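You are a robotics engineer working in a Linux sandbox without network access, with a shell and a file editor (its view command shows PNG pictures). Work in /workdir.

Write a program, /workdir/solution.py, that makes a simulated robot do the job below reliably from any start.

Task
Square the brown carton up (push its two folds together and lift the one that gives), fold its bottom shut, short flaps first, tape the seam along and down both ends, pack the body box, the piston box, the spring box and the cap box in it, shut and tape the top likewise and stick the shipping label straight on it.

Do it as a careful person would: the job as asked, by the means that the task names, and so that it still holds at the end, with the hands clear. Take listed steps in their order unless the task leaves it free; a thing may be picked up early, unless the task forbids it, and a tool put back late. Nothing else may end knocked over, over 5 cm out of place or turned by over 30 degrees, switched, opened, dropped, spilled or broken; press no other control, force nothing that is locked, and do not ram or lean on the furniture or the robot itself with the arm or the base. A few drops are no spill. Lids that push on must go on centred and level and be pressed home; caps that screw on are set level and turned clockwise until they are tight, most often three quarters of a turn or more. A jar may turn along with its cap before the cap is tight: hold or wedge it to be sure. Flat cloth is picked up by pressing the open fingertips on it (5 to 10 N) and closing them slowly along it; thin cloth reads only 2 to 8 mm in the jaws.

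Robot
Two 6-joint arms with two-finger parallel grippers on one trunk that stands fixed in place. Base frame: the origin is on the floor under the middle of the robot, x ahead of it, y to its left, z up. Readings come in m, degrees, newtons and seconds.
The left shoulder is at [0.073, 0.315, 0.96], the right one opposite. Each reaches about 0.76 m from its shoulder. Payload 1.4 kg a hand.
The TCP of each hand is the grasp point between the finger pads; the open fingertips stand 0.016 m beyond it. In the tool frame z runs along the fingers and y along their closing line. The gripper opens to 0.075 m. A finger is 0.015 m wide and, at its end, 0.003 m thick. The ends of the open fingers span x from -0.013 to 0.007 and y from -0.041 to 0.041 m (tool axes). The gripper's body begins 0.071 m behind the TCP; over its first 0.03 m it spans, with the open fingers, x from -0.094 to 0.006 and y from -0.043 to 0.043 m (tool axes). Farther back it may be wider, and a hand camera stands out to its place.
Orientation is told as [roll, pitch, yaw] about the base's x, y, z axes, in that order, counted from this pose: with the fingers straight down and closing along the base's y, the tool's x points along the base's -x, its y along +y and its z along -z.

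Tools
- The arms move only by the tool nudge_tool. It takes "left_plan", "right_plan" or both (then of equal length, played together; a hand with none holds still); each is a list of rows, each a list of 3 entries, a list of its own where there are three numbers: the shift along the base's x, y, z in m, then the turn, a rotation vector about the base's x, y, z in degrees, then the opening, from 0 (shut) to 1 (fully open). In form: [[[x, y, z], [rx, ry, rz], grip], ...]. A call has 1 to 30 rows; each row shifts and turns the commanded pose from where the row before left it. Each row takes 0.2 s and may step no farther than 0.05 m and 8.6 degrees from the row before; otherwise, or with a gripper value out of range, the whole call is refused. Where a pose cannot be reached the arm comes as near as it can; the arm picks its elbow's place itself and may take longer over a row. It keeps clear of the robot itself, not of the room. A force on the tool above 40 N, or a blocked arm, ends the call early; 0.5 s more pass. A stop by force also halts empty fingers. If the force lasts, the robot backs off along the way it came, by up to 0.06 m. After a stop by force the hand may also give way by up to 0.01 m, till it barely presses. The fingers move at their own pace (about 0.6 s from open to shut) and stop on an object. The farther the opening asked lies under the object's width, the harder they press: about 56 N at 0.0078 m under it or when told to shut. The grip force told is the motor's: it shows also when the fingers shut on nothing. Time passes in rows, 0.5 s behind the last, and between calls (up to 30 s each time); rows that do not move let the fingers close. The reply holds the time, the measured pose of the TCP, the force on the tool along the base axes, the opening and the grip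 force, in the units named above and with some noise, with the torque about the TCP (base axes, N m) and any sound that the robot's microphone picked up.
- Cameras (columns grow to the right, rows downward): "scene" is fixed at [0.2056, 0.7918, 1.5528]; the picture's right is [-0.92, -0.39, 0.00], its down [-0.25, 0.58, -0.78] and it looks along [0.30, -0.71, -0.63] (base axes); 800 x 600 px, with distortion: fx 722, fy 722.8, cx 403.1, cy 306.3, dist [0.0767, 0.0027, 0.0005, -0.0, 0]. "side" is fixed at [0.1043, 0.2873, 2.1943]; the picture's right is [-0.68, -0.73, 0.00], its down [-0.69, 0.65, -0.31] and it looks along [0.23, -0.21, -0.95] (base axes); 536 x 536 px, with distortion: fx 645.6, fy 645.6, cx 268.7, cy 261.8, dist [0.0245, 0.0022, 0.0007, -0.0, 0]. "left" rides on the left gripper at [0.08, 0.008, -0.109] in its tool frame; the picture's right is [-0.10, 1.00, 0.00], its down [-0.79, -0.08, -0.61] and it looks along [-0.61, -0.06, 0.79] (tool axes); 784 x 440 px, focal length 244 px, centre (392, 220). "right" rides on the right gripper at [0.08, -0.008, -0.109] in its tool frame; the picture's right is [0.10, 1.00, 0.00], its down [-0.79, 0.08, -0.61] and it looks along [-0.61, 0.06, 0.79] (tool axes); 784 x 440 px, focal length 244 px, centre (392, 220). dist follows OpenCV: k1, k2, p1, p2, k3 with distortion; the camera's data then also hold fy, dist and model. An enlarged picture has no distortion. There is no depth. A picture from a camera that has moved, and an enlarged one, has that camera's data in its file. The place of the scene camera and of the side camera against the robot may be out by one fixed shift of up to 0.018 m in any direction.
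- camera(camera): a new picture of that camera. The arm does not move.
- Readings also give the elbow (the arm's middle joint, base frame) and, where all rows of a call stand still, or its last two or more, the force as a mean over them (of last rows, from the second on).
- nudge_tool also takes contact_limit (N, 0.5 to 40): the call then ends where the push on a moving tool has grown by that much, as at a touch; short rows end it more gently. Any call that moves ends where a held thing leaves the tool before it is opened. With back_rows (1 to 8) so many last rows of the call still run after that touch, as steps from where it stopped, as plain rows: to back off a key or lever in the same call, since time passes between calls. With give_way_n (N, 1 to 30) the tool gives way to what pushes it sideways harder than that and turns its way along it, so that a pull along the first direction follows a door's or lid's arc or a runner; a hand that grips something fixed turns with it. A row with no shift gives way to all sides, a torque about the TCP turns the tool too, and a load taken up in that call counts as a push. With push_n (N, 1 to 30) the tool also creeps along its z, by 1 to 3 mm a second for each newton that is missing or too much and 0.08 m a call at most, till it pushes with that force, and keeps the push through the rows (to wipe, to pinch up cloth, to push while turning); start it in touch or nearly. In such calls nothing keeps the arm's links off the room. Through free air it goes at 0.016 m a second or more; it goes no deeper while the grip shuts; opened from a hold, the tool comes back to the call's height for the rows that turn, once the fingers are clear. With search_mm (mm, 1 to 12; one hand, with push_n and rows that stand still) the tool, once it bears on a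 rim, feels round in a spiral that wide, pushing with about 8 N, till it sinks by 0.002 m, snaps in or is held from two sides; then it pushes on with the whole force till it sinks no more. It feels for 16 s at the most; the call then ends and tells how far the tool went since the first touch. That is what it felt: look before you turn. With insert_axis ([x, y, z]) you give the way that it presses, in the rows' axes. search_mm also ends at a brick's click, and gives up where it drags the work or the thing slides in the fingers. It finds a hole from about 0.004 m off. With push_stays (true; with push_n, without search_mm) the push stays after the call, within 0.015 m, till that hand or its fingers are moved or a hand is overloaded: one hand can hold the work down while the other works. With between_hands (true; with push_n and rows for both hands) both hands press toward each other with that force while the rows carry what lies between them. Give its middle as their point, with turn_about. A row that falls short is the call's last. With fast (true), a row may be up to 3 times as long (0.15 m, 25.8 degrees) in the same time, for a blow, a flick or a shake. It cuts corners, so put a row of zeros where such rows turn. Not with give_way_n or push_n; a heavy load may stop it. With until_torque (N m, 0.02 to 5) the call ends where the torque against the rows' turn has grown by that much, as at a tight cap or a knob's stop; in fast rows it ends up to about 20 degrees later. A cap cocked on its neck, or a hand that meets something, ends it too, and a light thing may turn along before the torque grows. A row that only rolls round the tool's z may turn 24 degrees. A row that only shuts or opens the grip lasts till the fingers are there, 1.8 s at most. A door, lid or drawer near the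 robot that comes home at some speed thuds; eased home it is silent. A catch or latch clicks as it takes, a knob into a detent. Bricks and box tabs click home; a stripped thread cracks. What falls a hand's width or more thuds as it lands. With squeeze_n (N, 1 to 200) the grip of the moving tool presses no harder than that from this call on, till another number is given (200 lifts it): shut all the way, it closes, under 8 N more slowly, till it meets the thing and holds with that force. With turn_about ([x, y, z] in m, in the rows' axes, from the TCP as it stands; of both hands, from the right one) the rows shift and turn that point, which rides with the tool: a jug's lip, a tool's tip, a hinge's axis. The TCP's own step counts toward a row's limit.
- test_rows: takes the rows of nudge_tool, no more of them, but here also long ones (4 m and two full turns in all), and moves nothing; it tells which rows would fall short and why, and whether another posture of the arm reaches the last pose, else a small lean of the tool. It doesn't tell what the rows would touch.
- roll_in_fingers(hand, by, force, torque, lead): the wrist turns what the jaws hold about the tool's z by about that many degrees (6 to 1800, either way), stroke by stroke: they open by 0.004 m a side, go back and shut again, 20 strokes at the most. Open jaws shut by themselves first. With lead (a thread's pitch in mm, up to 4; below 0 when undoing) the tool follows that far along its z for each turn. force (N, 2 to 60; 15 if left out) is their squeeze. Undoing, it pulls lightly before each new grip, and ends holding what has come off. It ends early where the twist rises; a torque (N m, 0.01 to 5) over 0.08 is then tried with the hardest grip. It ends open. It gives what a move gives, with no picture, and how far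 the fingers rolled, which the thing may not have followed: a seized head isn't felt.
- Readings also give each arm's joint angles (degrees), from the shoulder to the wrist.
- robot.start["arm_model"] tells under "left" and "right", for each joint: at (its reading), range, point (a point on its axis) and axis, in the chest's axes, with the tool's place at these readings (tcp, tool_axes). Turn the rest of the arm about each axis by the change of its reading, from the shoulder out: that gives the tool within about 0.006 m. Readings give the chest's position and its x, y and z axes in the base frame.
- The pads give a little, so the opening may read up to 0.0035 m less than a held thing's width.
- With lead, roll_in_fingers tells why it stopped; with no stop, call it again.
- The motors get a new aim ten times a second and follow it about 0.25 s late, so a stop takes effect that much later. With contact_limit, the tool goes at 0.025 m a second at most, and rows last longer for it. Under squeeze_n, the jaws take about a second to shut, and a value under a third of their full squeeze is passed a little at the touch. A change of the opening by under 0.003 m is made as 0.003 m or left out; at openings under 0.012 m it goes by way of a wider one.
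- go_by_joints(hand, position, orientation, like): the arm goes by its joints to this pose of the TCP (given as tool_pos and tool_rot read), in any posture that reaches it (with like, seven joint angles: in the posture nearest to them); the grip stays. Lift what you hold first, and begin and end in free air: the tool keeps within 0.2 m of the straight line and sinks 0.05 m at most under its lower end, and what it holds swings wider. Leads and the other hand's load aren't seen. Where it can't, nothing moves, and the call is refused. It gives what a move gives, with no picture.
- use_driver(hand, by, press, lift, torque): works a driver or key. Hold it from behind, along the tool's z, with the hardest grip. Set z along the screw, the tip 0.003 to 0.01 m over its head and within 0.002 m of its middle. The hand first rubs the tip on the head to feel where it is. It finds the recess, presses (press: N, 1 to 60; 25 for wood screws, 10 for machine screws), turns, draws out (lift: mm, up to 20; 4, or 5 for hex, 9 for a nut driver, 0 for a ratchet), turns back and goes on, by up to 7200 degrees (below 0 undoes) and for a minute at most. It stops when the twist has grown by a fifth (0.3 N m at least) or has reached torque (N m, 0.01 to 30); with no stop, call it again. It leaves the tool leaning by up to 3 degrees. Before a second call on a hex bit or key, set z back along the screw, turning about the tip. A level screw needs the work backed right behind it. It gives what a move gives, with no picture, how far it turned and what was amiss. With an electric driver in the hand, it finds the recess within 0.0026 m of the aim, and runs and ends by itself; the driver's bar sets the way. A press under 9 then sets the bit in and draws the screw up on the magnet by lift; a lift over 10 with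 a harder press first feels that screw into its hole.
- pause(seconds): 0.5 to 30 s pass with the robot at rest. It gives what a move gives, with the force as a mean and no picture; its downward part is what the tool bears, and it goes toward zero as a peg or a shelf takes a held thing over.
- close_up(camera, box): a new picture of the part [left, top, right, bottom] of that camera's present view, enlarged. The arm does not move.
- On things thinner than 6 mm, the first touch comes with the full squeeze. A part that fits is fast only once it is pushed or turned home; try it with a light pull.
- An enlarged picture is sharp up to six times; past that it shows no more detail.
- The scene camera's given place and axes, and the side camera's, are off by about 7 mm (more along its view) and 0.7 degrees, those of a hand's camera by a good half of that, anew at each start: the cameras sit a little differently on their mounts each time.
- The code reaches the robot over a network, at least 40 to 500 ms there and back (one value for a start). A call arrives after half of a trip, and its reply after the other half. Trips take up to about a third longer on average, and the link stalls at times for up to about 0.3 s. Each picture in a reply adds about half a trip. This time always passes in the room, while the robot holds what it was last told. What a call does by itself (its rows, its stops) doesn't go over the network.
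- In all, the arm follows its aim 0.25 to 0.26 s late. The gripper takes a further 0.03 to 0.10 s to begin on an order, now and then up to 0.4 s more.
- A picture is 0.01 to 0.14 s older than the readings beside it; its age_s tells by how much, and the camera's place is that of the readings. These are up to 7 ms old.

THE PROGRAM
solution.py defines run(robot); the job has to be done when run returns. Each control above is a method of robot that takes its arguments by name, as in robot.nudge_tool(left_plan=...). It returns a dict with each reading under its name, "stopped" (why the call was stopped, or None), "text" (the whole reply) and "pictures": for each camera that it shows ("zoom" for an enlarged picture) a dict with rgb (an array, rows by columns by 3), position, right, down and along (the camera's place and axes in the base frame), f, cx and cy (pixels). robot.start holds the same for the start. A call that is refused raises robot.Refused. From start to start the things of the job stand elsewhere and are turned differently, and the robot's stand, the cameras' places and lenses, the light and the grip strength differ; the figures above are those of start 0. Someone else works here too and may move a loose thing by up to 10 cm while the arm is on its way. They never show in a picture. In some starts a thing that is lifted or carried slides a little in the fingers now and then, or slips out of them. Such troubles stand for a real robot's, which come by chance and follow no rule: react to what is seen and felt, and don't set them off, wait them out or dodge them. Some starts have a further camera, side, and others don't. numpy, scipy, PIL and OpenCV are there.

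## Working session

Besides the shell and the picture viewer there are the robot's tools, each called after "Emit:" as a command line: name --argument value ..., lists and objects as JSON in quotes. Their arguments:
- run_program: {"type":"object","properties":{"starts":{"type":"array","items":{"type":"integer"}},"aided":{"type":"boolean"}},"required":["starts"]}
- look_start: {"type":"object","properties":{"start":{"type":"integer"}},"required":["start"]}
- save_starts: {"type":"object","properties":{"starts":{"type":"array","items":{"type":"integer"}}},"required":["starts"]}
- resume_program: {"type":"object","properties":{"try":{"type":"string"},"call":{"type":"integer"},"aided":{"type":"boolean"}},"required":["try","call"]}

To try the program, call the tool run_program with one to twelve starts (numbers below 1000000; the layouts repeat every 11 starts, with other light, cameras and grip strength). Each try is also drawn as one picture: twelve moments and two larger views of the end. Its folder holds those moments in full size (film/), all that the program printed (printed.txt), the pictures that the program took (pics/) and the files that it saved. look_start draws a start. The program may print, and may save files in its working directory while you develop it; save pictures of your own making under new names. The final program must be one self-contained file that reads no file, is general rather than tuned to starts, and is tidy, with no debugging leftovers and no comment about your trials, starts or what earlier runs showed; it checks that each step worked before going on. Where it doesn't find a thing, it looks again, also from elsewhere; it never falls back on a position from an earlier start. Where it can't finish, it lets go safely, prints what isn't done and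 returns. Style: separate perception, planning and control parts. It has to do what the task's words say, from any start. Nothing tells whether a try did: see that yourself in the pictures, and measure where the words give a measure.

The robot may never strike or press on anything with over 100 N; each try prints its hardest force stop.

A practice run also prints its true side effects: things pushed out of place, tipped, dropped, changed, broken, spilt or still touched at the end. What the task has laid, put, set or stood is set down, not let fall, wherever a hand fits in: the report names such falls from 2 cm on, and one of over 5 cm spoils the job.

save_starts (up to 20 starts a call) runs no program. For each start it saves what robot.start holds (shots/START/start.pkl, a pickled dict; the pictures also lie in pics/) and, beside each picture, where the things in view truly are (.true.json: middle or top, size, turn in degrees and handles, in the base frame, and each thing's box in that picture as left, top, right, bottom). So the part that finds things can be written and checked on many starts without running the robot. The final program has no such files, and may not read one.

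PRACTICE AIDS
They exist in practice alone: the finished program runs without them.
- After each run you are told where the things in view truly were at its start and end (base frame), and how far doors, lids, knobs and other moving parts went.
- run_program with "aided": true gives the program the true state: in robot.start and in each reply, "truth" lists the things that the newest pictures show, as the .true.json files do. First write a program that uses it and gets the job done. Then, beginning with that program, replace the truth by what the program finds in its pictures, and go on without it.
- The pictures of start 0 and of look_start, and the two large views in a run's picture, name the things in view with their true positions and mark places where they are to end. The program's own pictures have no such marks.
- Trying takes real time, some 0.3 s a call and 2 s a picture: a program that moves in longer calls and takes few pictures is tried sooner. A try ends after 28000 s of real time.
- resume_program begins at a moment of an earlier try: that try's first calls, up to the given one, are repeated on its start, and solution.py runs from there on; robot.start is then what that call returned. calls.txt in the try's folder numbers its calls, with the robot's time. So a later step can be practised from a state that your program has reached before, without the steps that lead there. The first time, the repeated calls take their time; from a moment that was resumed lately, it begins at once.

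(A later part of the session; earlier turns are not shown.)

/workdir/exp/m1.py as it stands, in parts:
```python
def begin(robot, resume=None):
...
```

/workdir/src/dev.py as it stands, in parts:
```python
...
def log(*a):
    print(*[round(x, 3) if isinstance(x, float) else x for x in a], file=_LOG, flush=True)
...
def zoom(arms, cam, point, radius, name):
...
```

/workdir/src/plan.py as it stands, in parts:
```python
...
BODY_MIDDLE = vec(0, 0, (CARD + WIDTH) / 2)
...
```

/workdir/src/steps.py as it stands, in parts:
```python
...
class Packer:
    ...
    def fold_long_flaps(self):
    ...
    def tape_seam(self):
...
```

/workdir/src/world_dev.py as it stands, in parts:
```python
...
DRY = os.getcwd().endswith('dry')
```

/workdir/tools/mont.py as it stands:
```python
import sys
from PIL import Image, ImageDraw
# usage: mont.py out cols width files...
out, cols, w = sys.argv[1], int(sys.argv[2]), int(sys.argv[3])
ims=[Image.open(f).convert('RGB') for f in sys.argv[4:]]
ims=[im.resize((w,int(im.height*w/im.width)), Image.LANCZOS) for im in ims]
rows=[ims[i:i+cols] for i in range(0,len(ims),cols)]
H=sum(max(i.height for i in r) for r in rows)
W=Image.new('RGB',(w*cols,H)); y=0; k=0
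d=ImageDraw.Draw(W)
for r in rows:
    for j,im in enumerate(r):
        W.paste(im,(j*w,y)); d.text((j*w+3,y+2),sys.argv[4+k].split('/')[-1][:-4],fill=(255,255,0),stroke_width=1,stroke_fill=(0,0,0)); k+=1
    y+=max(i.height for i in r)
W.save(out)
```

```bash
cd /workdir && cat src/dev.py src/keys.py src/world_dev.py exp/m1.py exp/a1.py exp/a2.py tools/dry.py tools/off.py tools/mk.sh tools/last.sh tools/lib.py
```

```text
# ---- development helpers ----
from PIL import Image
import pickle, time, sys, os
np.set_printoptions(precision=3, suppress=True, linewidth=170)
_LOG = open('log.txt', 'w')
T = {}
_N = [0]
def log(*a):
    print(*[round(x, 3) if isinstance(x, float) else x for x in a], file=_LOG, flush=True)
def truth(r):
    T.update({t['name'].replace('brown carton ', ''): t for t in r.get('truth') or []})
class Counted:
    def __init__(self, robot, n=0):
        self._r = robot; self.start = robot.start; self.Refused = robot.Refused; _N[0] = n; truth(robot.start)
    def __getattr__(self, name):
        def call(**kw):
            r = getattr(self._r, name)(**kw); _N[0] += 1; truth(r); return r
        return call
def angles():
    t = T
    if 'brown carton' in t:
        log('      ', ' '.join('%s=%.0f' % (''.join(w[0] for w in n.replace('back', 'k').split()[:2]), t[n]['now']) for n in sorted(t, key=lambda n: n.split()[1:2]) if 'now' in t[n] and (abs(t[n]['now']) > 1.5) and n not in ('back wall', 'right wall')), '|', *[t['brown carton'][k] for k in ('centre', 'yaw', 'tilt')])
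QUIET = [False]; WORLD = []
def trace(arms, ways):
    r = arms.reading
    f = lambda v, k=1: ' '.join('%.0f' % (k * x) for x in v)
    out = []
    for h, way in ways.items():
        P, W = arms.pose(h), forward(h, way[-1][0])
        out.append('%s %s e %s/%s F %s w%.0f' % (h[0].upper(), f(P.p, 1000), f(P.p - W.p, 1000), f(rotvec(P.R @ W.R.T)), f(r[h + '_force']), 1000 * r[h + '_width']))
        m = min(inverse(h, forward(h, q))[1] for q, _ in way)
        if m < 2: log('   !! margin', _N[0], h, round(m, 1), way[-1][0].round())
    if not QUIET[0]: log(_N[0], sys._getframe(3).f_code.co_name[:8], 't%.0f' % r['clock'], ' | '.join(out))
    extra = [l[:150] for l in r['text'].split('\n') if l and not l.startswith(('left_', 'right_', 'chest', 'clock', 'left joints', 'right joints', 'stops so far'))]
    if extra or r['stopped']:
        log('   !! STOP' if r['stopped'] else '   !', _N[0], (r['stopped'] or '')[:110], extra)
    n = len(next(iter(ways.values())))
    c = min(clearance(*[arm_spheres(h, ways[h][i][0] if h in ways else arms.joints(h), arms.shape(h)) for h in SIDE]) for i in range(n))
    if WORLD:
        room = WORLD[0].room()
        for h, way in ways.items():
            g = min(room.gap(arm_spheres(h, q, arms.shape(h))[7:FINGERS.start]) for q, _ in way[-1:] + way[::3])
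            if g < 0: log('   !! body', _N[0], sys._getframe(3).f_code.co_name, h, round(g, 3))
    if c < 0.03: log('   !! arms', _N[0], round(c, 3))
def seen(arms, reply):
    pass
_CAMS = {}
def project(pic, pts):
    d = np.atleast_2d(pts) - pic['position']; z = d @ pic['along']
    return np.c_[pic['cx'] + pic['f'] * (d @ pic['right']) / z, pic['cy'] + pic['f'] * (d @ pic['down']) / z]
def keep(arms, pic, name):
    Image.fromarray(pic['rgb']).save(name + '.png')
    pickle.dump({'pic': {k: v for k, v in pic.items() if k != 'rgb'}, 'state': {k: v for k, v in arms.reading.items() if k not in ('pictures', 'truth')}, 'truth': dict(T)}, open(name + '.pkl', 'wb'))
def shot(arms, cam, name):
    pic = arms.picture(cam); keep(arms, pic, name); return pic
def zoom(arms, cam, point, radius, name):
    if cam not in _CAMS:
        _CAMS[cam] = (arms.robot.start.get('pictures') or {}).get(cam) or arms.picture(cam)
    pic = _CAMS[cam]
    u, v = project(pic, point)[0]
    s = radius * pic['f'] / np.linalg.norm(point - pic['position'])
    H, W = pic['rgb'].shape[:2]
    sx, sy = min(s * W / H, W / 2), min(s, H / 2)
    u, v = np.clip(u, sx, W - sx), np.clip(v, sy, H - sy)
    keep(arms, arms.picture(cam, [u - sx, v - sy, u + sx, v + sy]), name)
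def _pack(v):
    if isinstance(v, Pose): return ('Pose', v.p, v.R)
    if isinstance(v, dict): return {k: _pack(x) for k, x in v.items()}
    if isinstance(v, (tuple, list)): return type(v)(_pack(x) for x in v)
    if type(v).__module__ not in ('builtins', 'numpy') and hasattr(v, '__dict__'): return ('Obj', type(v).__name__, _pack(vars(v)))
    return v
def _unpack(v):
    if isinstance(v, tuple) and len(v) == 3 and isinstance(v[0], str) and v[0] == 'Pose': return Pose(v[1], v[2])
    if isinstance(v, tuple) and len(v) == 3 and isinstance(v[0], str) and v[0] == 'Obj':
        o = object.__new__(globals()[v[1]]); vars(o).update(_unpack(v[2])); return o
    if isinstance(v, dict): return {k: _unpack(x) for k, x in v.items()}
    if isinstance(v, (tuple, list)): return type(v)(_unpack(x) for x in v)
    return v
def checkpoint(name, arms, state):
    log('== checkpoint', name, 'call', _N[0])
    pickle.dump(_pack({'n': _N[0], 'arms': {k: v for k, v in vars(arms).items() if k not in ('robot', 'reading')}, 'state': state, 'T': dict(T)}), open('cp_%s.pkl' % name, 'wb'))
def restore(run, name, arms):
    S = _unpack(pickle.load(open('/workdir/runs/%s/cp_%s.pkl' % (run, name), 'rb')))
    vars(arms).update(S['arms']); _N[0] = S['n']
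    if os.getcwd().endswith('dry'):
        arms.robot._r.P = dict(arms.order); arms.reading = arms.robot._r.reply()
    for k, v in S['T'].items(): T.setdefault(k, v)
    return S['state']

_KEYS = {0: [0.2056, 0.7918, 1.5528, 0.2538, 0.5938, 0.9582], 1: [0.6667, 0.6412, 1.4247, 0.3357, 0.2093, 0.956], 2: [-0.3847, 1.2484, 1.7444, 0.2827, 0.2784, 0.9558], 3: [-0.1093, -0.4008, 1.565, 0.3243, 0.3323, 0.9904], 4: [-0.2505, 1.2318, 1.7143, 0.3405, 0.2046, 0.9569], 5: [0.3639, 1.1421, 1.7744, 0.2176, 0.6128, 0.9584], 6: [0.8767, 0.5492, 1.5259, 0.2608, 0.3736, 0.9979], 7: [0.8378, 0.4897, 1.5965, 0.2957, 0.2599, 0.9924], 8: [0.4226, 0.9347, 1.4274, 0.2426, 0.5993, 0.9581], 9: [0.9343, 0.7797, 1.4111, 0.2409, 0.4875, 1.0124], 10: [0.7355, 0.9219, 1.3944, 0.1611, 0.5373, 1.0195], 11: [0.8774, 0.7008, 1.414, 0.3118, 0.3092, 0.9561], 12: [0.5661, 0.7485, 1.6052, 0.2928, 0.5612, 0.9578], 13: [-0.3397, 1.2593, 1.768, 0.2882, 0.337, 0.9562], 14: [0.821, 0.5429, 1.6875, 0.324, 0.3771, 0.9827], 15: [0.9595, 0.3911, 1.5251, 0.3234, 0.2311, 1.0115], 16: [0.2775, 0.722, 1.6784, 0.2157, 0.6135, 0.9584], 17: [0.2176, -0.4604, 1.676, 0.2777, 0.4247, 1.0287], 18: [0.6002, 0.6339, 1.5565, 0.2904, 0.2651, 0.9562], 19: [0.4613, 0.773, 1.4734, 0.3357, 0.2826, 0.9563]}
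def which(robot):
    k = np.r_[robot.start['pictures']['scene']['position'], robot.start['left_tool_pos']]
    return min(_KEYS, key=lambda n: np.linalg.norm(k - _KEYS[n]))

_LAYOUT = {0: {'brown carton': {'centre': [0.534, 0.087, 0.742], 'yaw': -106.0, 'tilt': 0}, 'body box': {'centre': [0.487, 0.387, 0.762], 'yaw': -88.0, 'tilt': 0}, 'piston box': {'centre': [0.487, 0.299, 0.762], 'yaw': -93.0, 'tilt': 0}, 'spring box': {'centre': [0.609, 0.387, 0.762], 'yaw': -91.0, 'tilt': 0}, 'cap box': {'centre': [0.609, 0.299, 0.762], 'yaw': -87.0, 'tilt': 0}, 'shipping label': {'centre': [0.502, -0.382, 0.815], 'yaw': -115.0, 'tilt': 0}, 'grey goods tray': {'centre': [0.548, 0.343, 0.745], 'yaw': -90.0, 'tilt': 0}}, 1: {'brown carton': {'centre': [0.421, 0.009, 0.742], 'yaw': -69.0, 'tilt': 0}, 'body box': {'centre': [0.393, 0.293, 0.762], 'yaw': -88.0, 'tilt': 0}, 'piston box': {'centre': [0.393, 0.205, 0.762], 'yaw': -93.0, 'tilt': 0}, 'spring box': {'centre': [0.515, 0.292, 0.762], 'yaw': -91.0, 'tilt': 0}, 'cap box': {'centre': [0.515, 0.204, 0.762], 'yaw': -87.0, 'tilt': 0}, 'shipping label': {'centre': [0.381, -0.491, 0.815], 'yaw': -101.0, 'tilt': 0}, 'grey goods tray': {'centre': [0.454, 0.248, 0.745], 'yaw': -90.0, 'tilt': 0}, 'red tape gun': {'centre': [0.481, -0.298, 0.769], 'yaw': -2.0, 'tilt': 0}}, 2: {'brown carton': {'centre': [0.398, 0.115, 0.742], 'yaw': -84.0, 'tilt': 0}, 'body box': {'centre': [0.33, 0.384, 0.762], 'yaw': -89.0, 'tilt': 0}, 'piston box': {'centre': [0.328, 0.296, 0.762], 'yaw': -94.0, 'tilt': 0}, 'spring box': {'centre': [0.452, 0.381, 0.762], 'yaw': -92.0, 'tilt': 0}, 'cap box': {'centre': [0.45, 0.293, 0.762], 'yaw': -88.0, 'tilt': 0}, 'shipping label': {'centre': [0.331, -0.387, 0.815], 'yaw': -80.0, 'tilt': 0}, 'grey goods tray': {'centre':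 [0.39, 0.339, 0.745], 'yaw': -91.0, 'tilt': 0}, 'red tape gun': {'centre': [0.423, -0.217, 0.769], 'yaw': 1.0, 'tilt': 0}}, 3: {'brown carton': {'centre': [0.42, 0.167, 0.742], 'yaw': -78.0, 'tilt': 0}, 'body box': {'centre': [0.387, 0.437, 0.762], 'yaw': -88.0, 'tilt': 0}, 'piston box': {'centre': [0.387, 0.349, 0.762], 'yaw': -93.0, 'tilt': 0}, 'spring box': {'centre': [0.509, 0.437, 0.762], 'yaw': -91.0, 'tilt': 0}, 'cap box': {'centre': [0.509, 0.349, 0.762], 'yaw': -87.0, 'tilt': 0}, 'shipping label': {'centre': [0.422, -0.337, 0.815], 'yaw': -97.0, 'tilt': 0}, 'grey goods tray': {'centre': [0.448, 0.393, 0.745], 'yaw': -90.0, 'tilt': 0}, 'red tape gun': {'centre': [0.461, -0.164, 0.769], 'yaw': -3.0, 'tilt': 0}}, 4: {'brown carton': {'centre': [0.458, 0.032, 0.742], 'yaw': 19.0, 'tilt': 0}, 'body box': {'centre': [0.388, 0.326, 0.762], 'yaw': -83.0, 'tilt': 0}, 'piston box': {'centre': [0.396, 0.239, 0.762], 'yaw': -88.0, 'tilt': 0}, 'spring box': {'centre': [0.51, 0.336, 0.762], 'yaw': -86.0, 'tilt': 0}, 'cap box': {'centre': [0.517, 0.249, 0.762], 'yaw': -82.0, 'tilt': 0}, 'shipping label': {'centre': [0.424, -0.428, 0.815], 'yaw': -103.0, 'tilt': 0}, 'grey goods tray': {'centre': [0.453, 0.288, 0.745], 'yaw': -85.0, 'tilt': 0}, 'red tape gun': {'centre': [0.472, -0.261, 0.769], 'yaw': 6.0, 'tilt': 0}}, 5: {'brown carton': {'centre': [0.545, 0.173, 0.742], 'yaw': -88.0, 'tilt': 0}, 'body box': {'centre': [0.437, 0.437, 0.762], 'yaw': -88.0, 'tilt': 0}, 'piston box': {'centre': [0.437, 0.349, 0.762], 'yaw': -93.0, 'tilt': 0}, 'spring box': {'centre': [0.559, 0.437, 0.762], 'yaw': -91.0, 'tilt': 0}, 'cap box': {'centre': [0.559, 0.349, 0.762], 'yaw': -87.0, 'tilt': 0}, 'shipping label': {'centre': [0.433, -0.351, 0.815], 'yaw': -106.0, 'tilt': 0}, 'red tape gun':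 {'centre': [0.538, -0.175, 0.769], 'yaw': -2.0, 'tilt': 0}, 'grey goods tray': {'centre': [0.498, 0.393, 0.745], 'yaw': -90.0, 'tilt': 0}}, 6: {'brown carton': {'centre': [0.403, 0.165, 0.742], 'yaw': -90.0, 'tilt': 0}, 'body box': {'centre': [0.337, 0.437, 0.762], 'yaw': -88.0, 'tilt': 0}, 'piston box': {'centre': [0.337, 0.349, 0.762], 'yaw': -93.0, 'tilt': 0}, 'spring box': {'centre': [0.459, 0.437, 0.762], 'yaw': -91.0, 'tilt': 0}, 'cap box': {'centre': [0.459, 0.349, 0.762], 'yaw': -87.0, 'tilt': 0}, 'shipping label': {'centre': [0.377, -0.33, 0.815], 'yaw': -90.0, 'tilt': 0}, 'grey goods tray': {'centre': [0.398, 0.393, 0.745], 'yaw': -90.0, 'tilt': 0}, 'red tape gun': {'centre': [0.443, -0.185, 0.769], 'yaw': 0.0, 'tilt': 0}}, 7: {'brown carton': {'centre': [0.422, 0.057, 0.742], 'yaw': -72.0, 'tilt': 0}, 'body box': {'centre': [0.387, 0.341, 0.762], 'yaw': -89.0, 'tilt': 0}, 'piston box': {'centre': [0.385, 0.253, 0.762], 'yaw': -94.0, 'tilt': 0}, 'spring box': {'centre': [0.509, 0.339, 0.762], 'yaw': -92.0, 'tilt': 0}, 'cap box': {'centre': [0.507, 0.251, 0.762], 'yaw': -88.0, 'tilt': 0}, 'shipping label': {'centre': [0.429, -0.471, 0.815], 'yaw': -83.0, 'tilt': 0}, 'grey goods tray': {'centre': [0.447, 0.296, 0.745], 'yaw': -91.0, 'tilt': 0}}, 8: {'brown carton': {'centre': [0.455, 0.102, 0.742], 'yaw': -72.0, 'tilt': 0}, 'body box': {'centre': [0.437, 0.387, 0.762], 'yaw': -88.0, 'tilt': 0}, 'piston box': {'centre': [0.437, 0.299, 0.762], 'yaw': -93.0, 'tilt': 0}, 'spring box': {'centre': [0.559, 0.387, 0.762], 'yaw': -91.0, 'tilt': 0}, 'cap box': {'centre': [0.559, 0.299, 0.762], 'yaw': -87.0, 'tilt': 0}, 'shipping label': {'centre': [0.435, -0.424, 0.815], 'yaw': -98.0, 'tilt': 0}, 'red tape gun': {'centre': [0.522, -0.212, 0.769], 'yaw': 10.0, 'tilt': 0},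 'grey goods tray': {'centre': [0.498, 0.343, 0.745], 'yaw': -90.0, 'tilt': 0}}, 9: {'brown carton': {'centre': [0.478, 0.003, 0.742], 'yaw': -99.0, 'tilt': 0}, 'body box': {'centre': [0.437, 0.287, 0.762], 'yaw': -88.0, 'tilt': 0}, 'piston box': {'centre': [0.437, 0.199, 0.762], 'yaw': -93.0, 'tilt': 0}, 'spring box': {'centre': [0.559, 0.287, 0.762], 'yaw': -91.0, 'tilt': 0}, 'cap box': {'centre': [0.559, 0.199, 0.762], 'yaw': -87.0, 'tilt': 0}, 'shipping label': {'centre': [0.425, -0.48, 0.815], 'yaw': -107.0, 'tilt': 0}}, 10: {'brown carton': {'centre': [0.505, 0.207, 0.742], 'yaw': -66.0, 'tilt': 0}, 'body box': {'centre': [0.44, 0.49, 0.762], 'yaw': -88.0, 'tilt': 0}, 'piston box': {'centre': [0.439, 0.402, 0.762], 'yaw': -93.0, 'tilt': 0}, 'spring box': {'centre': [0.562, 0.489, 0.762], 'yaw': -91.0, 'tilt': 0}, 'cap box': {'centre': [0.561, 0.401, 0.762], 'yaw': -87.0, 'tilt': 0}, 'shipping label': {'centre': [0.437, -0.316, 0.815], 'yaw': -106.0, 'tilt': 0}, 'red tape gun': {'centre': [0.576, -0.1, 0.769], 'yaw': 0.0, 'tilt': 0}}}
def layout(d, n):
    for k, v in _LAYOUT[n % 11].items():
        d.T.setdefault(k, v)


class World:
    """Development stand-in for perception: the truth."""
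    GUN = {0: (0.595, -0.225, 0), 7: (0.467, -0.293, 0), 9: (0.535, -0.29, 0)}
    OFFSETS = {5: ([0, 0, -.35, .95, -.3, .5], [.4, .3, 0, -.9, .65, -1.7]), 3: ([.5, -.3, .5, .4, 1.3, 1], [.3, -.6, .8, -2.3, -1.2, -1.8])}

    def __init__(self, n):
        L = dict(_LAYOUT[n % 11]); L.setdefault('grey goods tray', {'centre': np.mean([L[k]['centre'] for k in GOODS], 0) - (0, 0, 0.017), 'yaw': -90}); P = lambda k: Pose(L[k]['centre'], rot(Z, L[k]['yaw']))
        self.n = n
        self.tray, self.label = P('grey goods tray'), P('shipping label')
        self.goods = {k: P(k) for k in GOODS}
        self.gun = P('red tape gun') if 'red tape gun' in L else Pose((*self.GUN[n % 11][:2], 0.769), rot(Z, self.GUN[n % 11][2]))
        self.carton, self.opening, self.flaps = P('brown carton'), 2.0, {}
        self.edge = self.tray.p[0] - 0.16; self.gun_home = self.gun

    def fixtures(self):
        x, y = self.tray.p[0], self.label.p[1]
        board = Box(Pose((x + 0.25, self.tray.p[1] - 0.30, TABLE_Z), rot(Y, 25)) * Pose((0.05, 0, 0.18)), (0.05, 0.26, 0.19))
        return TRUNK + [board, Box(self.tray, TRAY_HALF), Box(self.label * Pose((0, 0.013, -0.0375)), FEEDER_HALF + (0, 0.013, 0)),
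                        Box(Pose((x + 0.215, self.tray.p[1] - 0.645 - 0.15, TABLE_Z)), (0.125, 0.15, 0.08)), Box(Pose((0.5, y - 0.22 - 0.2, 1.0)), (1, 0.2, 1))]

    def clutter(self, gun=True):
        return self.fixtures() + [Box(pose, GOODS_HALF) for pose in self.goods.values()] + (gun_boxes(self.gun) if gun and self.gun else [])

    def carton_boxes(self):
        return list(carton_boxes(self.carton, self.opening, self.flaps).values())

    def room(self, gun=True):
        return Room([TABLE] + self.clutter(gun) + self.carton_boxes())

    def see_gun(self, arms):
        for cam in ('side', 'scene', 'right'):
            F = {t['name']: t for t in arms.robot.camera(camera=cam).get('truth') or []}
            if DRY: return
            if 'red tape gun' in F:
                t = F['red tape gun']; log('   gun', t['centre'], t['yaw'], t['tilt'], 'expected', self.gun and self.gun.p, self.gun and round(heading(self.gun.R[:, 0])))
                if self.gun: self.gun = Pose(t['centre'], rot(Z, t['yaw']))
                return

    def see_carton(self, arms):
        r = arms.robot.camera(camera='side')
        if DRY: self.opening = 90 if self.opening > 2 or arms.goal["left"][1][2] < -10 else 2; return
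        F = {t['name'].replace('brown carton ', ''): t for t in r['truth']}
        if 'left wall' in T: self.opening = T['left wall']['now']
        if 'left wall' not in F and 'back wall' in F: self.opening = 180 - F['back wall']['now']
        for w in ('front', 'back', 'left', 'right'):
            for e, name in ((-1, 'bottom'), (1, 'top')):
                if '%s %s flap' % (w, name) in T: self.flaps[w, e] = T['%s %s flap' % (w, name)]['now']
        B = carton_boxes(Pose(), self.opening, self.flaps); a, b = [], []
        for k, box in B.items():
            name = 'brown carton' if k == 'front' else k + ' wall' if isinstance(k, str) else '%s %s flap' % (k[0], 'top' if k[1] > 0 else 'bottom')
            if name in F: a.append(box.frame.p); b.append(F[name]['centre'])
        a, b = np.array(a), np.array(b)
        u, _, v = np.linalg.svd((b - b.mean(0)).T @ (a - a.mean(0))); R = u @ np.diag([1, 1, np.linalg.det(u @ v)]) @ v
        self.carton = Pose(b.mean(0) - R @ a.mean(0), R)
        log('   carton', self.carton.p, 'x', R[:, 0].round(2), 'y', R[:, 1].round(2), 'open %.0f' % self.opening, ' '.join('%s%s=%.0f' % (w.replace('back', 'k')[0], 'bt'[e > 0], v) for (w, e), v in sorted(self.flaps.items(), key=lambda i: i[0][::-1]) if abs(v) > 1.5), 'n', len(a), 'fit %.4f' % np.abs(self.carton * a - b).max())
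DRY = os.getcwd().endswith('dry')
def begin(robot, resume=None):
    robot = Counted(robot); arms = Arms(robot)
    if resume:
        S = restore(*resume, arms); P = S['packer']; P.arms = arms
    else:
        n = which(robot); world = World(n); P = Packer(arms, world)
        if n % 11 in World.OFFSETS: arms.offset = dict(zip(SIDE, map(np.array, World.OFFSETS[n % 11])))
    WORLD.append(P.world)
    def cp(name):
        del P.arms; checkpoint(name, arms, {'packer': P}); P.arms = arms
    return P, arms, P.world, cp
def run(robot):
    P, arms, world, cp = begin(robot)
    try:
        P.turn_gun_round(); cp('gun')
        P.place_blank(); cp('blank')
        P.square_up(); cp('square')
        P.carry(standing_pose(*work_place(world), -1), [-90]); cp('up')
        P.fold_short_flaps(); cp('short')
        zoom(arms, 'scene', world.carton * BODY_MIDDLE, 0.2, 'short')
        P.fold_long_flaps(); cp('long')
        zoom(arms, 'scene', world.carton * BODY_MIDDLE, 0.2, 'long')
    except Failed as e:
        log('!! FAILED', e)
def run(robot):
    P, arms, world, cp = begin(robot, ('027_start5', 'short'))
    try:
        P.carry_by_flap(standing_pose(0.47, 0.0, 158, -1)); cp('placed')
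        P.fold_long_flaps(); cp('long')
        zoom(arms, 'scene', world.carton * BODY_MIDDLE, 0.2, 'long')
        assert DRY or min(world.flaps[w, -1] for w in ('front', 'back')) > 75
        P.tape_seam(); cp('taped')
    except (Failed, AssertionError) as e:
        log('!! FAILED', e)
"""dry.py start : run solution.py against a kinematic stand-in (static truth, start pictures)"""
import sys, os, pickle, json, glob, runpy
sys.path.insert(0,'/workdir/src')
from geom import *
n=int(sys.argv[1]); st=pickle.load(open(f'/workdir/shots/{n}/start.pkl','rb'))
truth={}
for f in glob.glob(f'/workdir/shots/{n}/pics/*.true.json'):
    for t in json.load(open(f))['things']: truth[t['name']]=t
class R:
    class Refused(Exception): pass
    def __init__(s):
        s.start=dict(st,truth=list(truth.values())); s.P={h:Pose(st[h+'_tool_pos'],from_rpy(st[h+'_tool_rot'])) for h in SIDE}; s.t=0; s.w={h:0.075 for h in SIDE}; s.n=0
    def reply(s,pics={}):
        r=dict(s.start,stopped=None,text='clock',clock=s.t,pictures=pics); s.n+=1
        for h in SIDE: r[h+'_tool_pos']=s.P[h].p; r[h+'_tool_rot']=to_rpy(s.P[h].R); r[h+'_width']=s.w[h]
        return r
    def nudge_tool(s,**kw):
        for h in SIDE:
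            rows=kw.get(h+'_plan') or []
            assert len(rows)<=30
            for p,w,g in rows:
                assert np.linalg.norm(p)<=0.05 and np.linalg.norm(w)<=8.6 and 0<=g<=1,(p,w,g)
                s.P[h]=Pose(s.P[h].p+p,from_rotvec(w)@s.P[h].R); s.w[h]=max(0.075*g,0.02 if h=="right" and s.P[h].p[2]<0.8 and s.w[h]<0.06 and s.w[h]>0.015 else 0)
        s.t+=0.5+0.2*max(len(kw.get(h+'_plan') or []) for h in SIDE)
        return s.reply()
    def go_by_joints(s,hand,position,orientation,**kw):
        s.P[hand]=Pose(position,from_rpy(orientation)); s.t+=3; return s.reply()
    def camera(s,camera): return s.reply({camera:st['pictures'][camera]})
    def close_up(s,camera,box): return s.reply({'zoom':st['pictures'][camera]})
    def pause(s,seconds): s.t+=seconds; return s.reply()
os.makedirs('/workdir/tmp/dry',exist_ok=True); os.chdir('/workdir/tmp/dry')
r=R(); runpy.run_path('/workdir/solution.py')['run'](r)
print('start',n,'calls',r.n,'t',round(r.t)); os.system('grep -h "!!" log.txt | cut -c1-110 | head -12')
import os
os.makedirs('/workdir/tmp/dry',exist_ok=True); os.chdir('/workdir/tmp/dry')
exec(''.join(open('/workdir/src/%s.py' % n).read() for n in ('geom','space','model','vision','plan','control','steps','dev','keys','world_dev')))
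def log(*a): print(*[round(x,3) if isinstance(x,float) else x for x in a],flush=True)
def explain(room,left=None,right=None,shapes=None,fingers=None):
    o=[];A=[]
    for hand,pose in (('left',left),('right',right)):
        if pose is not None:
            q,m=inverse(hand,pose); s=arm_spheres(hand,q,(shapes or {}).get(hand,SHUT_HAND)); A.append(s)
            k=int(np.argmin([room.gap(s[i:i+1]) for i in range(7,FINGERS.start)]))+7
            o.append('%s q%s m%.0f room%.0f(%d)%s'%(hand[0],q.round().astype(int).tolist(),m,1000*room.gap(s[7:FINGERS.start]),k-LINKS,'' if fingers is None else ' fing%.0f'%(1000*fingers.gap(s[FINGERS]))))
    print('     ',' | '.join(o),'arms%.0f'%(1000*clearance(*A)) if len(A)==2 else '')
#!/bin/bash
# mk.sh files : build an experiment into solution.py
cd /workdir; cat src/geom.py src/space.py src/model.py src/vision.py src/plan.py src/control.py src/steps.py src/dev.py src/keys.py src/world_dev.py exp/m1.py "$@" > solution.py; python3 -m py_compile solution.py
#!/bin/bash
# last.sh [cols width files...] : print log of newest run and make a montage
cd /workdir/runs; cd $(ls | sort | tail -1); date; pwd; [ -z "$NOLOG" ] && cut -c1-${CUT:-230} log.txt | tail -${TAIL:-60}
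if [ $# -gt 2 ]; then c=$1; w=$2; shift 2; python3 /workdir/tools/mont.py /workdir/tmp/m.png $c $w $(ls $@); fi
import pickle, json, glob, sys, os
exec(''.join(open('/workdir/src/%s.py' % n).read() for n in ('geom', 'space', 'vision', 'model') if os.path.exists('/workdir/src/%s.py' % n)))
np.set_printoptions(precision=3, suppress=True, linewidth=170)
def loadshot(f):
    d = pickle.load(open(f[:-4] + '.pkl', 'rb')); d['pic']['rgb'] = cv2.imread(f)[:, :, ::-1]; return d
def truths(n):
    T = {}
    for k in [k for k in range(20) if k % 11 == n % 11]:
        for f in glob.glob(f'/workdir/shots/{k}/pics/*.true.json'):
            for t in json.load(open(f))['things']: T[t['name'].replace('brown carton ', '')] = t
    return T
def draw(view, parts, im=None, col=(255, 0, 255)):
    im = view.rgb.copy() if im is None else im
    for box, c in parts:
        if c:
            P = box.frame * rims(box, view.pose.p, 0.004)[0]
            for u, v in view.project(P[(P - view.pose.p) @ view.pose.R[:, 2] > 0.03]):
                if 0 <= u < im.shape[1] - 1 and 0 <= v < im.shape[0] - 1: im[int(v + .5), int(u + .5)] = col
    return im
def sheet(ims, cols, w, out='/workdir/tmp/m.png'):
    h = max(int(i.shape[0] * w / i.shape[1]) for i in ims)
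    ims = [cv2.resize(np.ascontiguousarray(i), (w, int(i.shape[0] * w / i.shape[1])), interpolation=cv2.INTER_AREA) for i in ims]
    ims = [np.pad(i, ((0, h - i.shape[0]), (0, 0), (0, 0))) for i in ims]; ims += [ims[0] * 0] * (-len(ims) % cols)
    cv2.imwrite(out, np.vstack([np.hstack(ims[i:i + cols]) for i in range(0, len(ims), cols)])[:, :, ::-1])
```

```bash
cd /workdir && cat > exp/a2.py <<'EOF'
def run(robot):
    P, arms, world, cp = begin(robot, ('028_start5', 'placed'))
    try:
        P.fold_long_flaps(); cp('long')
        zoom(arms, 'scene', world.carton * BODY_MIDDLE, 0.2, 'long')
        assert DRY or min(world.flaps[w, -1] for w in ('front', 'back')) > 75
        P.tape_seam(); cp('taped')
    except (Failed, AssertionError) as e:
        log('!! FAILED', e)
EOF
tools/mk.sh exp/a2.py && time python3 tools/dry.py 5 && grep plan tmp/dry/log.txt; cat src/vision.py
```

```text
   !! body 159 fold_flaps left -0.007
   !! body 159 fold_flaps right -0.006
   !! body 162 fold_long_flaps left -0.006
start 5 calls 75 t 90
   plan fold [ 42.55  57.14 -18.76  57.89  58.    -0.52  -0.04   0.08  49.99] -0.1
   plan tape [ 11.54  16.35  57.43   0.07  80.   -43.03 -68.62] 0.339


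# ---------------------------------------------------------------------------
# Perception: pictures and outlines
# ---------------------------------------------------------------------------

# Colours by their tint (log red/green, log green/blue, against white): hue in degrees, its tolerance, strength range.
COLOURS = {'card': (55, 17, 0.19, 0.53), 'tape': (56, 11, 0.54, 1.3), 'red': (3, 20, 0.42, 3), 'green': (146, 28, 0.27, 3),
           'yellow': (79, 11, 0.5, 3), 'blue': (-132, 28, 0.3, 3)}


def ramp(values, width):
    return np.clip(values / width + 0.5, 0, 1)


class View:
    """A picture, with the place and axes (right, down, along) of its camera."""

    def __init__(self, picture, pose=None, white=None):
        self.rgb = np.ascontiguousarray(picture['rgb'])
        self.pose = pose or Pose(picture['position'], nearest_axes(np.array([picture[k] for k in ('right', 'down', 'along')], float).T))
        self.focus = vec(picture['f'], picture.get('fy', picture['f']))
        self.centre = vec(picture['cx'], picture['cy'])
        self.bend = (list(picture.get('dist', ())) + [0.0] * 4)[:4]
        self.size = vec(*self.rgb.shape[1::-1])
        logs = np.log(cv2.GaussianBlur(self.rgb.astype(np.float32), (0, 0), 0.6) + 6)
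        tint = np.dstack([logs[..., 0] - logs[..., 1], logs[..., 1] - logs[..., 2], logs.mean(axis=2)])
        self.white = self._white(tint[::4, ::4].reshape(-1, 3)) if white is None else white
        self.tint = tint - self.white.astype(np.float32)
        self._shares = {}

    @staticmethod
    def _white(tints):
        """The tint of the plain, light surfaces that fill much of any picture."""
        light = tints[tints[:, 2] > np.percentile(tints[:, 2], 40)]
        white = np.zeros(3)
        for limit in (0.3, 0.2, 0.12):
            near = light[np.hypot(*(light[:, :2] - white[:2]).T) < limit]
            white = np.median(near, axis=0) if len(near) > 20 else white
        return white

    def share(self, colour):
        """How much each pixel is of this colour, from 0 to 1."""
        if colour not in self._shares:
            a, b, light = np.moveaxis(self.tint, 2, 0)
            strength = np.hypot(a, b)
            if colour == 'dark':
                share = ramp(-0.62 - light, 0.3) * ramp(0.2 - strength, 0.1)
            elif colour == 'white':
                share = ramp(light + 0.45, 0.3) * ramp(0.19 - strength, 0.15)
            elif colour == 'brown':
                share = np.minimum(self.share('card') + self.share('tape'), 1)
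            else:
                hue, spread, weakest, strongest = COLOURS[colour]
                off = np.abs(wrap(np.degrees(np.arctan2(b, a)) - hue))
                share = ramp(spread - off, 8) * ramp(strength - weakest, 0.7 * weakest) * ramp(strongest - strength, 0.1)
            self._shares[colour] = share.astype(np.float32)
        return self._shares[colour]

    def project(self, points, pose=None):
        pose = pose or self.pose
        local = (np.atleast_2d(points) - pose.p) @ pose.R
        flat = local[:, :2] / np.maximum(local[:, 2:], 0.01)
        if self.bend[0]:
            square = np.minimum((flat ** 2).sum(axis=1, keepdims=True), 2)
            flat = flat * (1 + self.bend[0] * square + self.bend[1] * square ** 2)
        return self.centre + self.focus * flat

    def rays(self, pixels):
        bent = flat = (np.atleast_2d(pixels) - self.centre) / self.focus
        for _ in range(4 if self.bend[0] else 0):
            square = (flat ** 2).sum(axis=1, keepdims=True)
            flat = bent / (1 + self.bend[0] * square + self.bend[1] * square ** 2)
        rays = np.column_stack([flat, np.ones(len(flat))]) @ self.pose.R.T
        return rays / np.linalg.norm(rays, axis=1, keepdims=True)

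    def lookup(self, image, pixels):
        """The image's values at these places (rows by columns by 2); not a number beyond its border."""
        return cv2.remap(image, pixels.astype(np.float32), None, cv2.INTER_LINEAR, borderValue=np.nan)


def nearest_axes(matrix):
    u, _, v = np.linalg.svd(matrix)
    return u @ v


def hits(boxes, eye, rays):
    """How far each ray goes till it meets each block (blocks by rays); infinite where it misses."""
    axes = np.array([box.frame.R for box in boxes])
    halves = np.array([box.half for box in boxes])[:, None]
    start = (eye - np.array([box.frame.p for box in boxes]))[:, None] @ axes
    slope = rays @ axes + 1e-12
    a, b = (-halves - start) / slope, (halves - start) / slope
    near, far = np.minimum(a, b).max(axis=2), np.maximum(a, b).min(axis=2)
    return np.where((near <= far) & (far > 0), near, np.inf)


def hidden(spheres, eye, points):
    """Which of the points lie behind any of the spheres."""
    if spheres is None:
        return np.zeros(len(points), bool)
    spheres = spheres[np.linalg.norm(spheres[:, :3] - eye, axis=1) > spheres[:, 3] + 0.02]
    reach = np.linalg.norm(points - eye, axis=1, keepdims=True)
    along = np.clip((points - eye) / reach @ (spheres[:, :3] - eye).T, 0, reach)
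    nearest = eye + along[..., None] * ((points - eye) / reach)[:, None]
    return (np.linalg.norm(nearest - spheres[:, :3], axis=2) < spheres[:, 3] + 0.004).any(axis=1)


def rims(box, eye, spacing):
    """Points along the edges that outline a block from the eye, with their directions, in the block's axes."""
    local = (eye - box.frame.p) @ box.frame.R
    points, directions = [], []
    for k in range(3):
        i, j = (k + 1) % 3, (k + 2) % 3
        n = int(2 * box.half[k] / spacing)
        for si, sj in itertools.product((-1, 1), repeat=2):
            if n and (si * local[i] > box.half[i]) != (sj * local[j] > box.half[j]):
                row = np.zeros((n, 3))
                row[:, i], row[:, j], row[:, k] = si * box.half[i], sj * box.half[j], ((np.arange(n) + 0.5) * 2 / n - 1) * box.half[k]
                points.append(row)
                directions.append(np.tile(np.eye(3)[k], (n, 1)))
    return (np.vstack(points), np.vstack(directions)) if points else (np.zeros((0, 3)), np.zeros((0, 3)))


class Matches:
    """Points on the outlines of coloured blocks, each with the place where a view shows that outline."""

    def __init__(self, view, parts, reach, spheres=None, spacing=0.008):
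        boxes, eye = [box for box, _ in parts], view.pose.p
        found = [(i, *rims(box, eye, spacing)) for i, (box, colour) in enumerate(parts) if colour]
        index = np.concatenate([np.full(len(local), i) for i, local, _ in found])
        local = np.vstack([local for _, local, _ in found])
        points = self._placed(boxes, index, local)
        tangents = self._placed(boxes, index, local + 1e-3 * np.vstack([along for _, _, along in found]))
        pixels = view.project(points)
        normals = (view.project(tangents) - pixels) @ [[0, 1], [-1, 0]]
        normals /= np.linalg.norm(normals, axis=1, keepdims=True) + 1e-12
        outward = ((pixels - view.project(np.array([box.frame.p for box in boxes]))[index]) * normals).sum(axis=1)
        normals *= np.where(outward < 0, -1, 1)[:, None]
        colours = np.array([colour or '' for _, colour in parts])
        distance = np.linalg.norm(points - eye, axis=1)
        keep = (points - eye) @ view.pose.R[:, 2] > 0.03
        keep &= hits(boxes, eye, (points - eye) / distance[:, None]).min(axis=0) > distance - 0.003
        for beyond in (1.5, 4.0):
            behind = hits(boxes, eye, view.rays(pixels + beyond * normals))
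            keep &= np.isinf(behind.min(axis=0)) | (colours[behind.argmin(axis=0)] != colours[index])
        keep &= ~hidden(spheres, eye, points) & np.all((pixels > 2) & (pixels < view.size - 3), axis=1)
        self.expected = keep.sum()
        shift, quality = np.zeros(len(points)), np.zeros(len(points))
        for colour in set(colours[index[keep]]):
            chosen = keep & (colours[index] == colour)
            shift[chosen], quality[chosen] = self._search(view, colour, pixels[chosen], normals[chosen], reach)
        keep &= quality > 0.4
        self.view, self.index, self.local, self.normals = view, index[keep], local[keep], normals[keep]
        self.targets = (pixels + shift[:, None] * normals)[keep]

    @staticmethod
    def _placed(boxes, index, local):
        axes, middles = np.array([box.frame.R for box in boxes]), np.array([box.frame.p for box in boxes])
        return np.einsum('nij,nj->ni', axes[index], local) + middles[index]

    @staticmethod
    def _search(view, colour, pixels, normals, reach):
        """Where along each normal the colour ends, and how clearly."""
        depth = int(np.clip(reach / 2, 2, 6))
        steps = np.arange(-round(reach) - depth, round(reach) + depth + 1)
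        profile = view.lookup(view.share(colour), pixels[:, None] + steps[:, None] * normals[:, None])
        kernel = np.r_[np.ones(depth), 0, -np.ones(depth)] / depth
        drop = np.nan_to_num(np.lib.stride_tricks.sliding_window_view(profile, len(kernel), axis=1) @ kernel)
        offsets = steps[depth:-depth]
        top = (drop * (1 - 0.4 * np.abs(offsets) / reach)).argmax(axis=1)
        near = np.maximum(drop, 0) ** 2 * (np.abs(np.arange(len(offsets)) - top[:, None]) <= 2)
        return near @ offsets / (near.sum(axis=1) + 1e-9), drop[np.arange(len(top)), top]

    def misses(self, parts, pose=None):
        """How far, in pixels, the outlines of these parts lie from the places found."""
        points = self._placed([box for box, _ in parts], self.index, self.local)
        return ((self.view.project(points, pose) - self.targets) * self.normals).sum(axis=1)


def solve(misses, start, spread, centre, scale, rounds=4):
    """Robust least squares: parameters that make the misses small, drawn weakly toward `centre`."""
    values = np.array(start, float)
    for _ in range(rounds):
        now = misses(values)
        slope = np.array([(misses(values + 1e-3 * step) - now) / 1e-3 for step in np.diag(spread)]).T
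        weighted = slope.T / (1 + (now / scale) ** 2) / (4 * max(scale, 1.5) ** 2)
        values = values - spread * np.linalg.solve(weighted @ slope + np.eye(len(values)), weighted @ now + (values - centre) / spread)
    return values
real	0m15.659s
user	0m15.802s
sys	0m0.048s
```

Emit:
resume_program --try "028_start5" --call 147 --aided true

```text
start 5: the program ran to its end; ended at 317 s after 26 calls; force stops 0; side effects: none; picture: runs/029_start5/film.png
truly, at the start (base frame, m): brown carton middle [0.545, 0.173, 0.742], turned -88.0 degrees; body box middle [0.437, 0.437, 0.762], turned -88.0 degrees; brown carton inside top [0.503, 0.172, 0.818], turned -88.0 degrees; piston box middle [0.437, 0.349, 0.762], turned -93.0 degrees; spring box middle [0.559, 0.437, 0.762], turned -91.0 degrees; cap box middle [0.559, 0.349, 0.762], turned -87.0 degrees; shipping label middle [0.433, -0.351, 0.815], turned -106.0 degrees; brown carton back bottom flap middle [0.464, 0.021, 0.751], turned to 0.0 degrees (shut 90.0, open 0.0); brown carton right bottom flap middle [0.468, -0.009, 0.744], turned to -0.0 degrees (shut 90.0, open 0.0); brown carton front bottom flap middle [0.459, 0.171, 0.742], turned to 0.0 degrees (shut 90.0, open 0.0); brown carton left bottom flap middle [0.462, 0.201, 0.748], turned to 0.0 degrees (shut 90.0, open 0.0); brown carton back wall middle [0.55, 0.023, 0.751], turned to 178.0 degrees (shut 90.0, open 0.0); brown carton left wall middle [0.544, 0.203, 0.748], turned to 2.0 degrees (shut 90.0, open 0.0); red tape gun middle [0.538, -0.175, 0.769], turned -2.0 degrees; grey goods tray middle [0.498, 0.393, 0.745], turned -90.0 degrees; brown carton back top flap middle [0.636, 0.026, 0.751], turned to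 0.0 degrees (shut 90.0, open 0.0)
truly, at the end (base frame, m): brown carton middle [0.43, -0.155, 0.864], turned -17.0 degrees; body box middle [0.437, 0.437, 0.762], turned -88.0 degrees; brown carton inside top [0.452, -0.082, 0.906], turned -17.0 degrees; piston box middle [0.437, 0.349, 0.762], turned -93.0 degrees; spring box middle [0.559, 0.437, 0.762], turned -91.0 degrees; cap box middle [0.559, 0.349, 0.762], turned -87.0 degrees; shipping label middle [0.433, -0.351, 0.815], turned -106.0 degrees; brown carton back bottom flap middle [0.481, -0.011, 0.95], turned to 1.4 degrees (shut 90.0, open 0.0); brown carton right bottom flap middle [0.521, -0.101, 0.91], turned to 87.1 degrees (shut 90.0, open 0.0); brown carton front bottom flap middle [0.439, -0.126, 0.935], turned to 53.1 degrees (shut 90.0, open 0.0); brown carton left bottom flap middle [0.389, -0.064, 0.909], turned to 88.8 degrees (shut 90.0, open 0.0); brown carton back wall middle [0.481, -0.01, 0.864], turned to 92.6 degrees (shut 90.0, open 0.0); brown carton right wall middle [0.557, -0.114, 0.864], turned to 87.4 degrees (shut 90.0, open 0.0); brown carton left wall middle [0.353, -0.051, 0.864], turned to 87.4 degrees (shut 90.0, open 0.0); brown carton left top flap middle [0.353, -0.051, 0.782], turned to -0.0 degrees (shut 90.0, open 0.0); brown carton back top flap middle [0.481, -0.009, 0.778], turned to -1.1 degrees (shut 90.0, open 0.0)
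truly, parts that move: brown carton back bottom flap turns from 90 (shut) to 0 (open) degrees: 0 at the start, -1.5 to 8.4 on the way, 1.4 at the end; brown carton right bottom flap turns from 90 (shut) to 0 (open) degrees: -0 at the start, -0 to 107.9 on the way, 87.1 at the end; brown carton front bottom flap turns from 90 (shut) to 0 (open) degrees: 0 at the start, -2.2 to 90.3 on the way, 53.1 at the end; brown carton left bottom flap turns from 90 (shut) to 0 (open) degrees: 0 at the start, 0 to 90 on the way, 88.8 at the end; brown carton back wall turns from 90 (shut) to 0 (open) degrees: 178 at the start, 91.2 to 178 on the way, 92.6 at the end; brown carton left wall turns from 90 (shut) to 0 (open) degrees: 2 at the start, 2 to 88.8 on the way, 87.4 at the end; brown carton back top flap turns from 90 (shut) to 0 (open) degrees: 0 at the start, -2.6 to 1.4 on the way, -1.1 at the end; brown carton right wall turns from 90 (shut) to 0 (open) degrees: 87.4 at the start, 87.4 to 88.8 on the way, 87.4 at the end
```

```bash
cd /workdir && TAIL=60 CUT=190 tools/last.sh 2 700 long.png
```

```text
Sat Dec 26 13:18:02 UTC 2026
/workdir/runs/029_start5
   plan fold [ 42.55  57.14 -18.76  57.89  58.    -0.52  -0.04   0.08  49.99] -0.1
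148 approach t283 L 552 101 968 e -1 1 0/0 0 0 F -2 0 -1 w60 | R 462 -129 960 e -2 -1 -5/-0 1 0 F 0 0 -0 w60
149 fold_fla t284 L 545 85 967 e -0 1 -2/0 0 -0 F -2 0 0 w60 | R 469 -112 960 e -2 -3 -5/0 0 -0 F 1 -0 0 w60
150 settle t285 R 474 -107 968 e 3 2 3/0 -0 0 F -2 -1 0 w60
151 settle t286 R 475 -110 969 e 4 -2 4/-0 -1 -0 F 3 0 0 w60
152 settle t286 R 472 -108 968 e 1 1 3/-0 -0 0 F 0 0 -0 w60
153 fold_fla t288 L 535 63 957 e -5 2 -11/1 2 -0 F 4 7 1 w60 | R 481 -78 963 e -1 4 -1/0 0 1 F -4 -8 0 w60
   carton [ 0.449 -0.075  0.864] x [ 0.93 -0.37  0.  ] y [ 0.  0. -1.] open 89 kb=8 fb=25 lb=86 rb=83 n 10 fit 0.0014
155 fold_fla t290 L 526 64 930 e -4 22 -37/6 3 2 F 1 9 -2 w60 | R 485 -65 948 e -5 -4 -16/-2 2 -0 F -3 -8 4 w60
   carton [ 0.447 -0.08   0.863] x [ 0.93 -0.37 -0.  ] y [ 0.  0. -1.] open 89 kb=2 fb=55 lb=88 rb=86 ft=3 n 10 fit 0.0017
157 fold_fla t292 L 510 40 924 e -14 12 -34/6 5 1 F -3 2 -0 w60 | R 490 -53 930 e -5 -3 -19/-3 2 -1 F 0 0 5 w60
   carton [ 0.435 -0.111  0.863] x [ 0.93 -0.37 -0.  ] y [ 0.  0. -1.] open 87 kb=2 fb=84 lb=90 rb=89 ft=4 n 10 fit 0.0017
159 fold_fla t293 L 508 39 891 e -13 18 -49/8 6 1 F 2 -0 0 w60 | R 492 -51 906 e -4 -7 -24/-3 3 -1 F 1 1 5 w60
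   carton [ 0.428 -0.125  0.863] x [ 0.91 -0.42 -0.  ] y [ 0.  0. -1.] open 87 fb=90 lb=90 rb=105 kt=-2 ft=4 n 10 fit 0.0018
162 fold_lon t301 L 540 65 967 e -1 -0 -2/0 0 -0 F 1 0 0 w60
   carton [ 0.428 -0.125  0.863] x [ 0.91 -0.42 -0.  ] y [ 0.  0. -1.] open 87 fb=90 lb=90 rb=106 kt=-2 ft=4 n 10 fit 0.0018
164 withdraw t303 L 545 87 980 e -1 1 -6/0 1 0 F 2 -1 0 w60
165 fold_lon t308 L 416 90 991 e -0 2 -1/-0 -0 0 F 1 1 0 w45
166 fold_lon t311 L 361 64 884 e -35 24 -56/7 11 0 F 0 0 1 w45
   carton [ 0.428 -0.151  0.863] x [ 0.95 -0.32  0.  ] y [ 0.  0. -1.] open 87 fb=82 lb=90 rb=107 kt=-3 ft=4 n 10 fit 0.0020
168 fold_lon t314 L 324 91 842 e -71 57 -89/16 20 -1 F 0 1 0 w45
169 fold_lon t315 R 497 -44 935 e 1 0 -4/-1 0 -1 F 2 0 -1 w60
170 withdraw t317 R 490 -61 973 e 0 2 -0/-0 -0 0 F -1 0 -1 w60
   carton [ 0.429 -0.155  0.863] x [ 0.96 -0.29 -0.  ] y [-0.  0. -1.] open 87 fb=53 lb=89 rb=87 ft=4 n 10 fit 0.0016
== checkpoint long call 171
!! FAILED 
```

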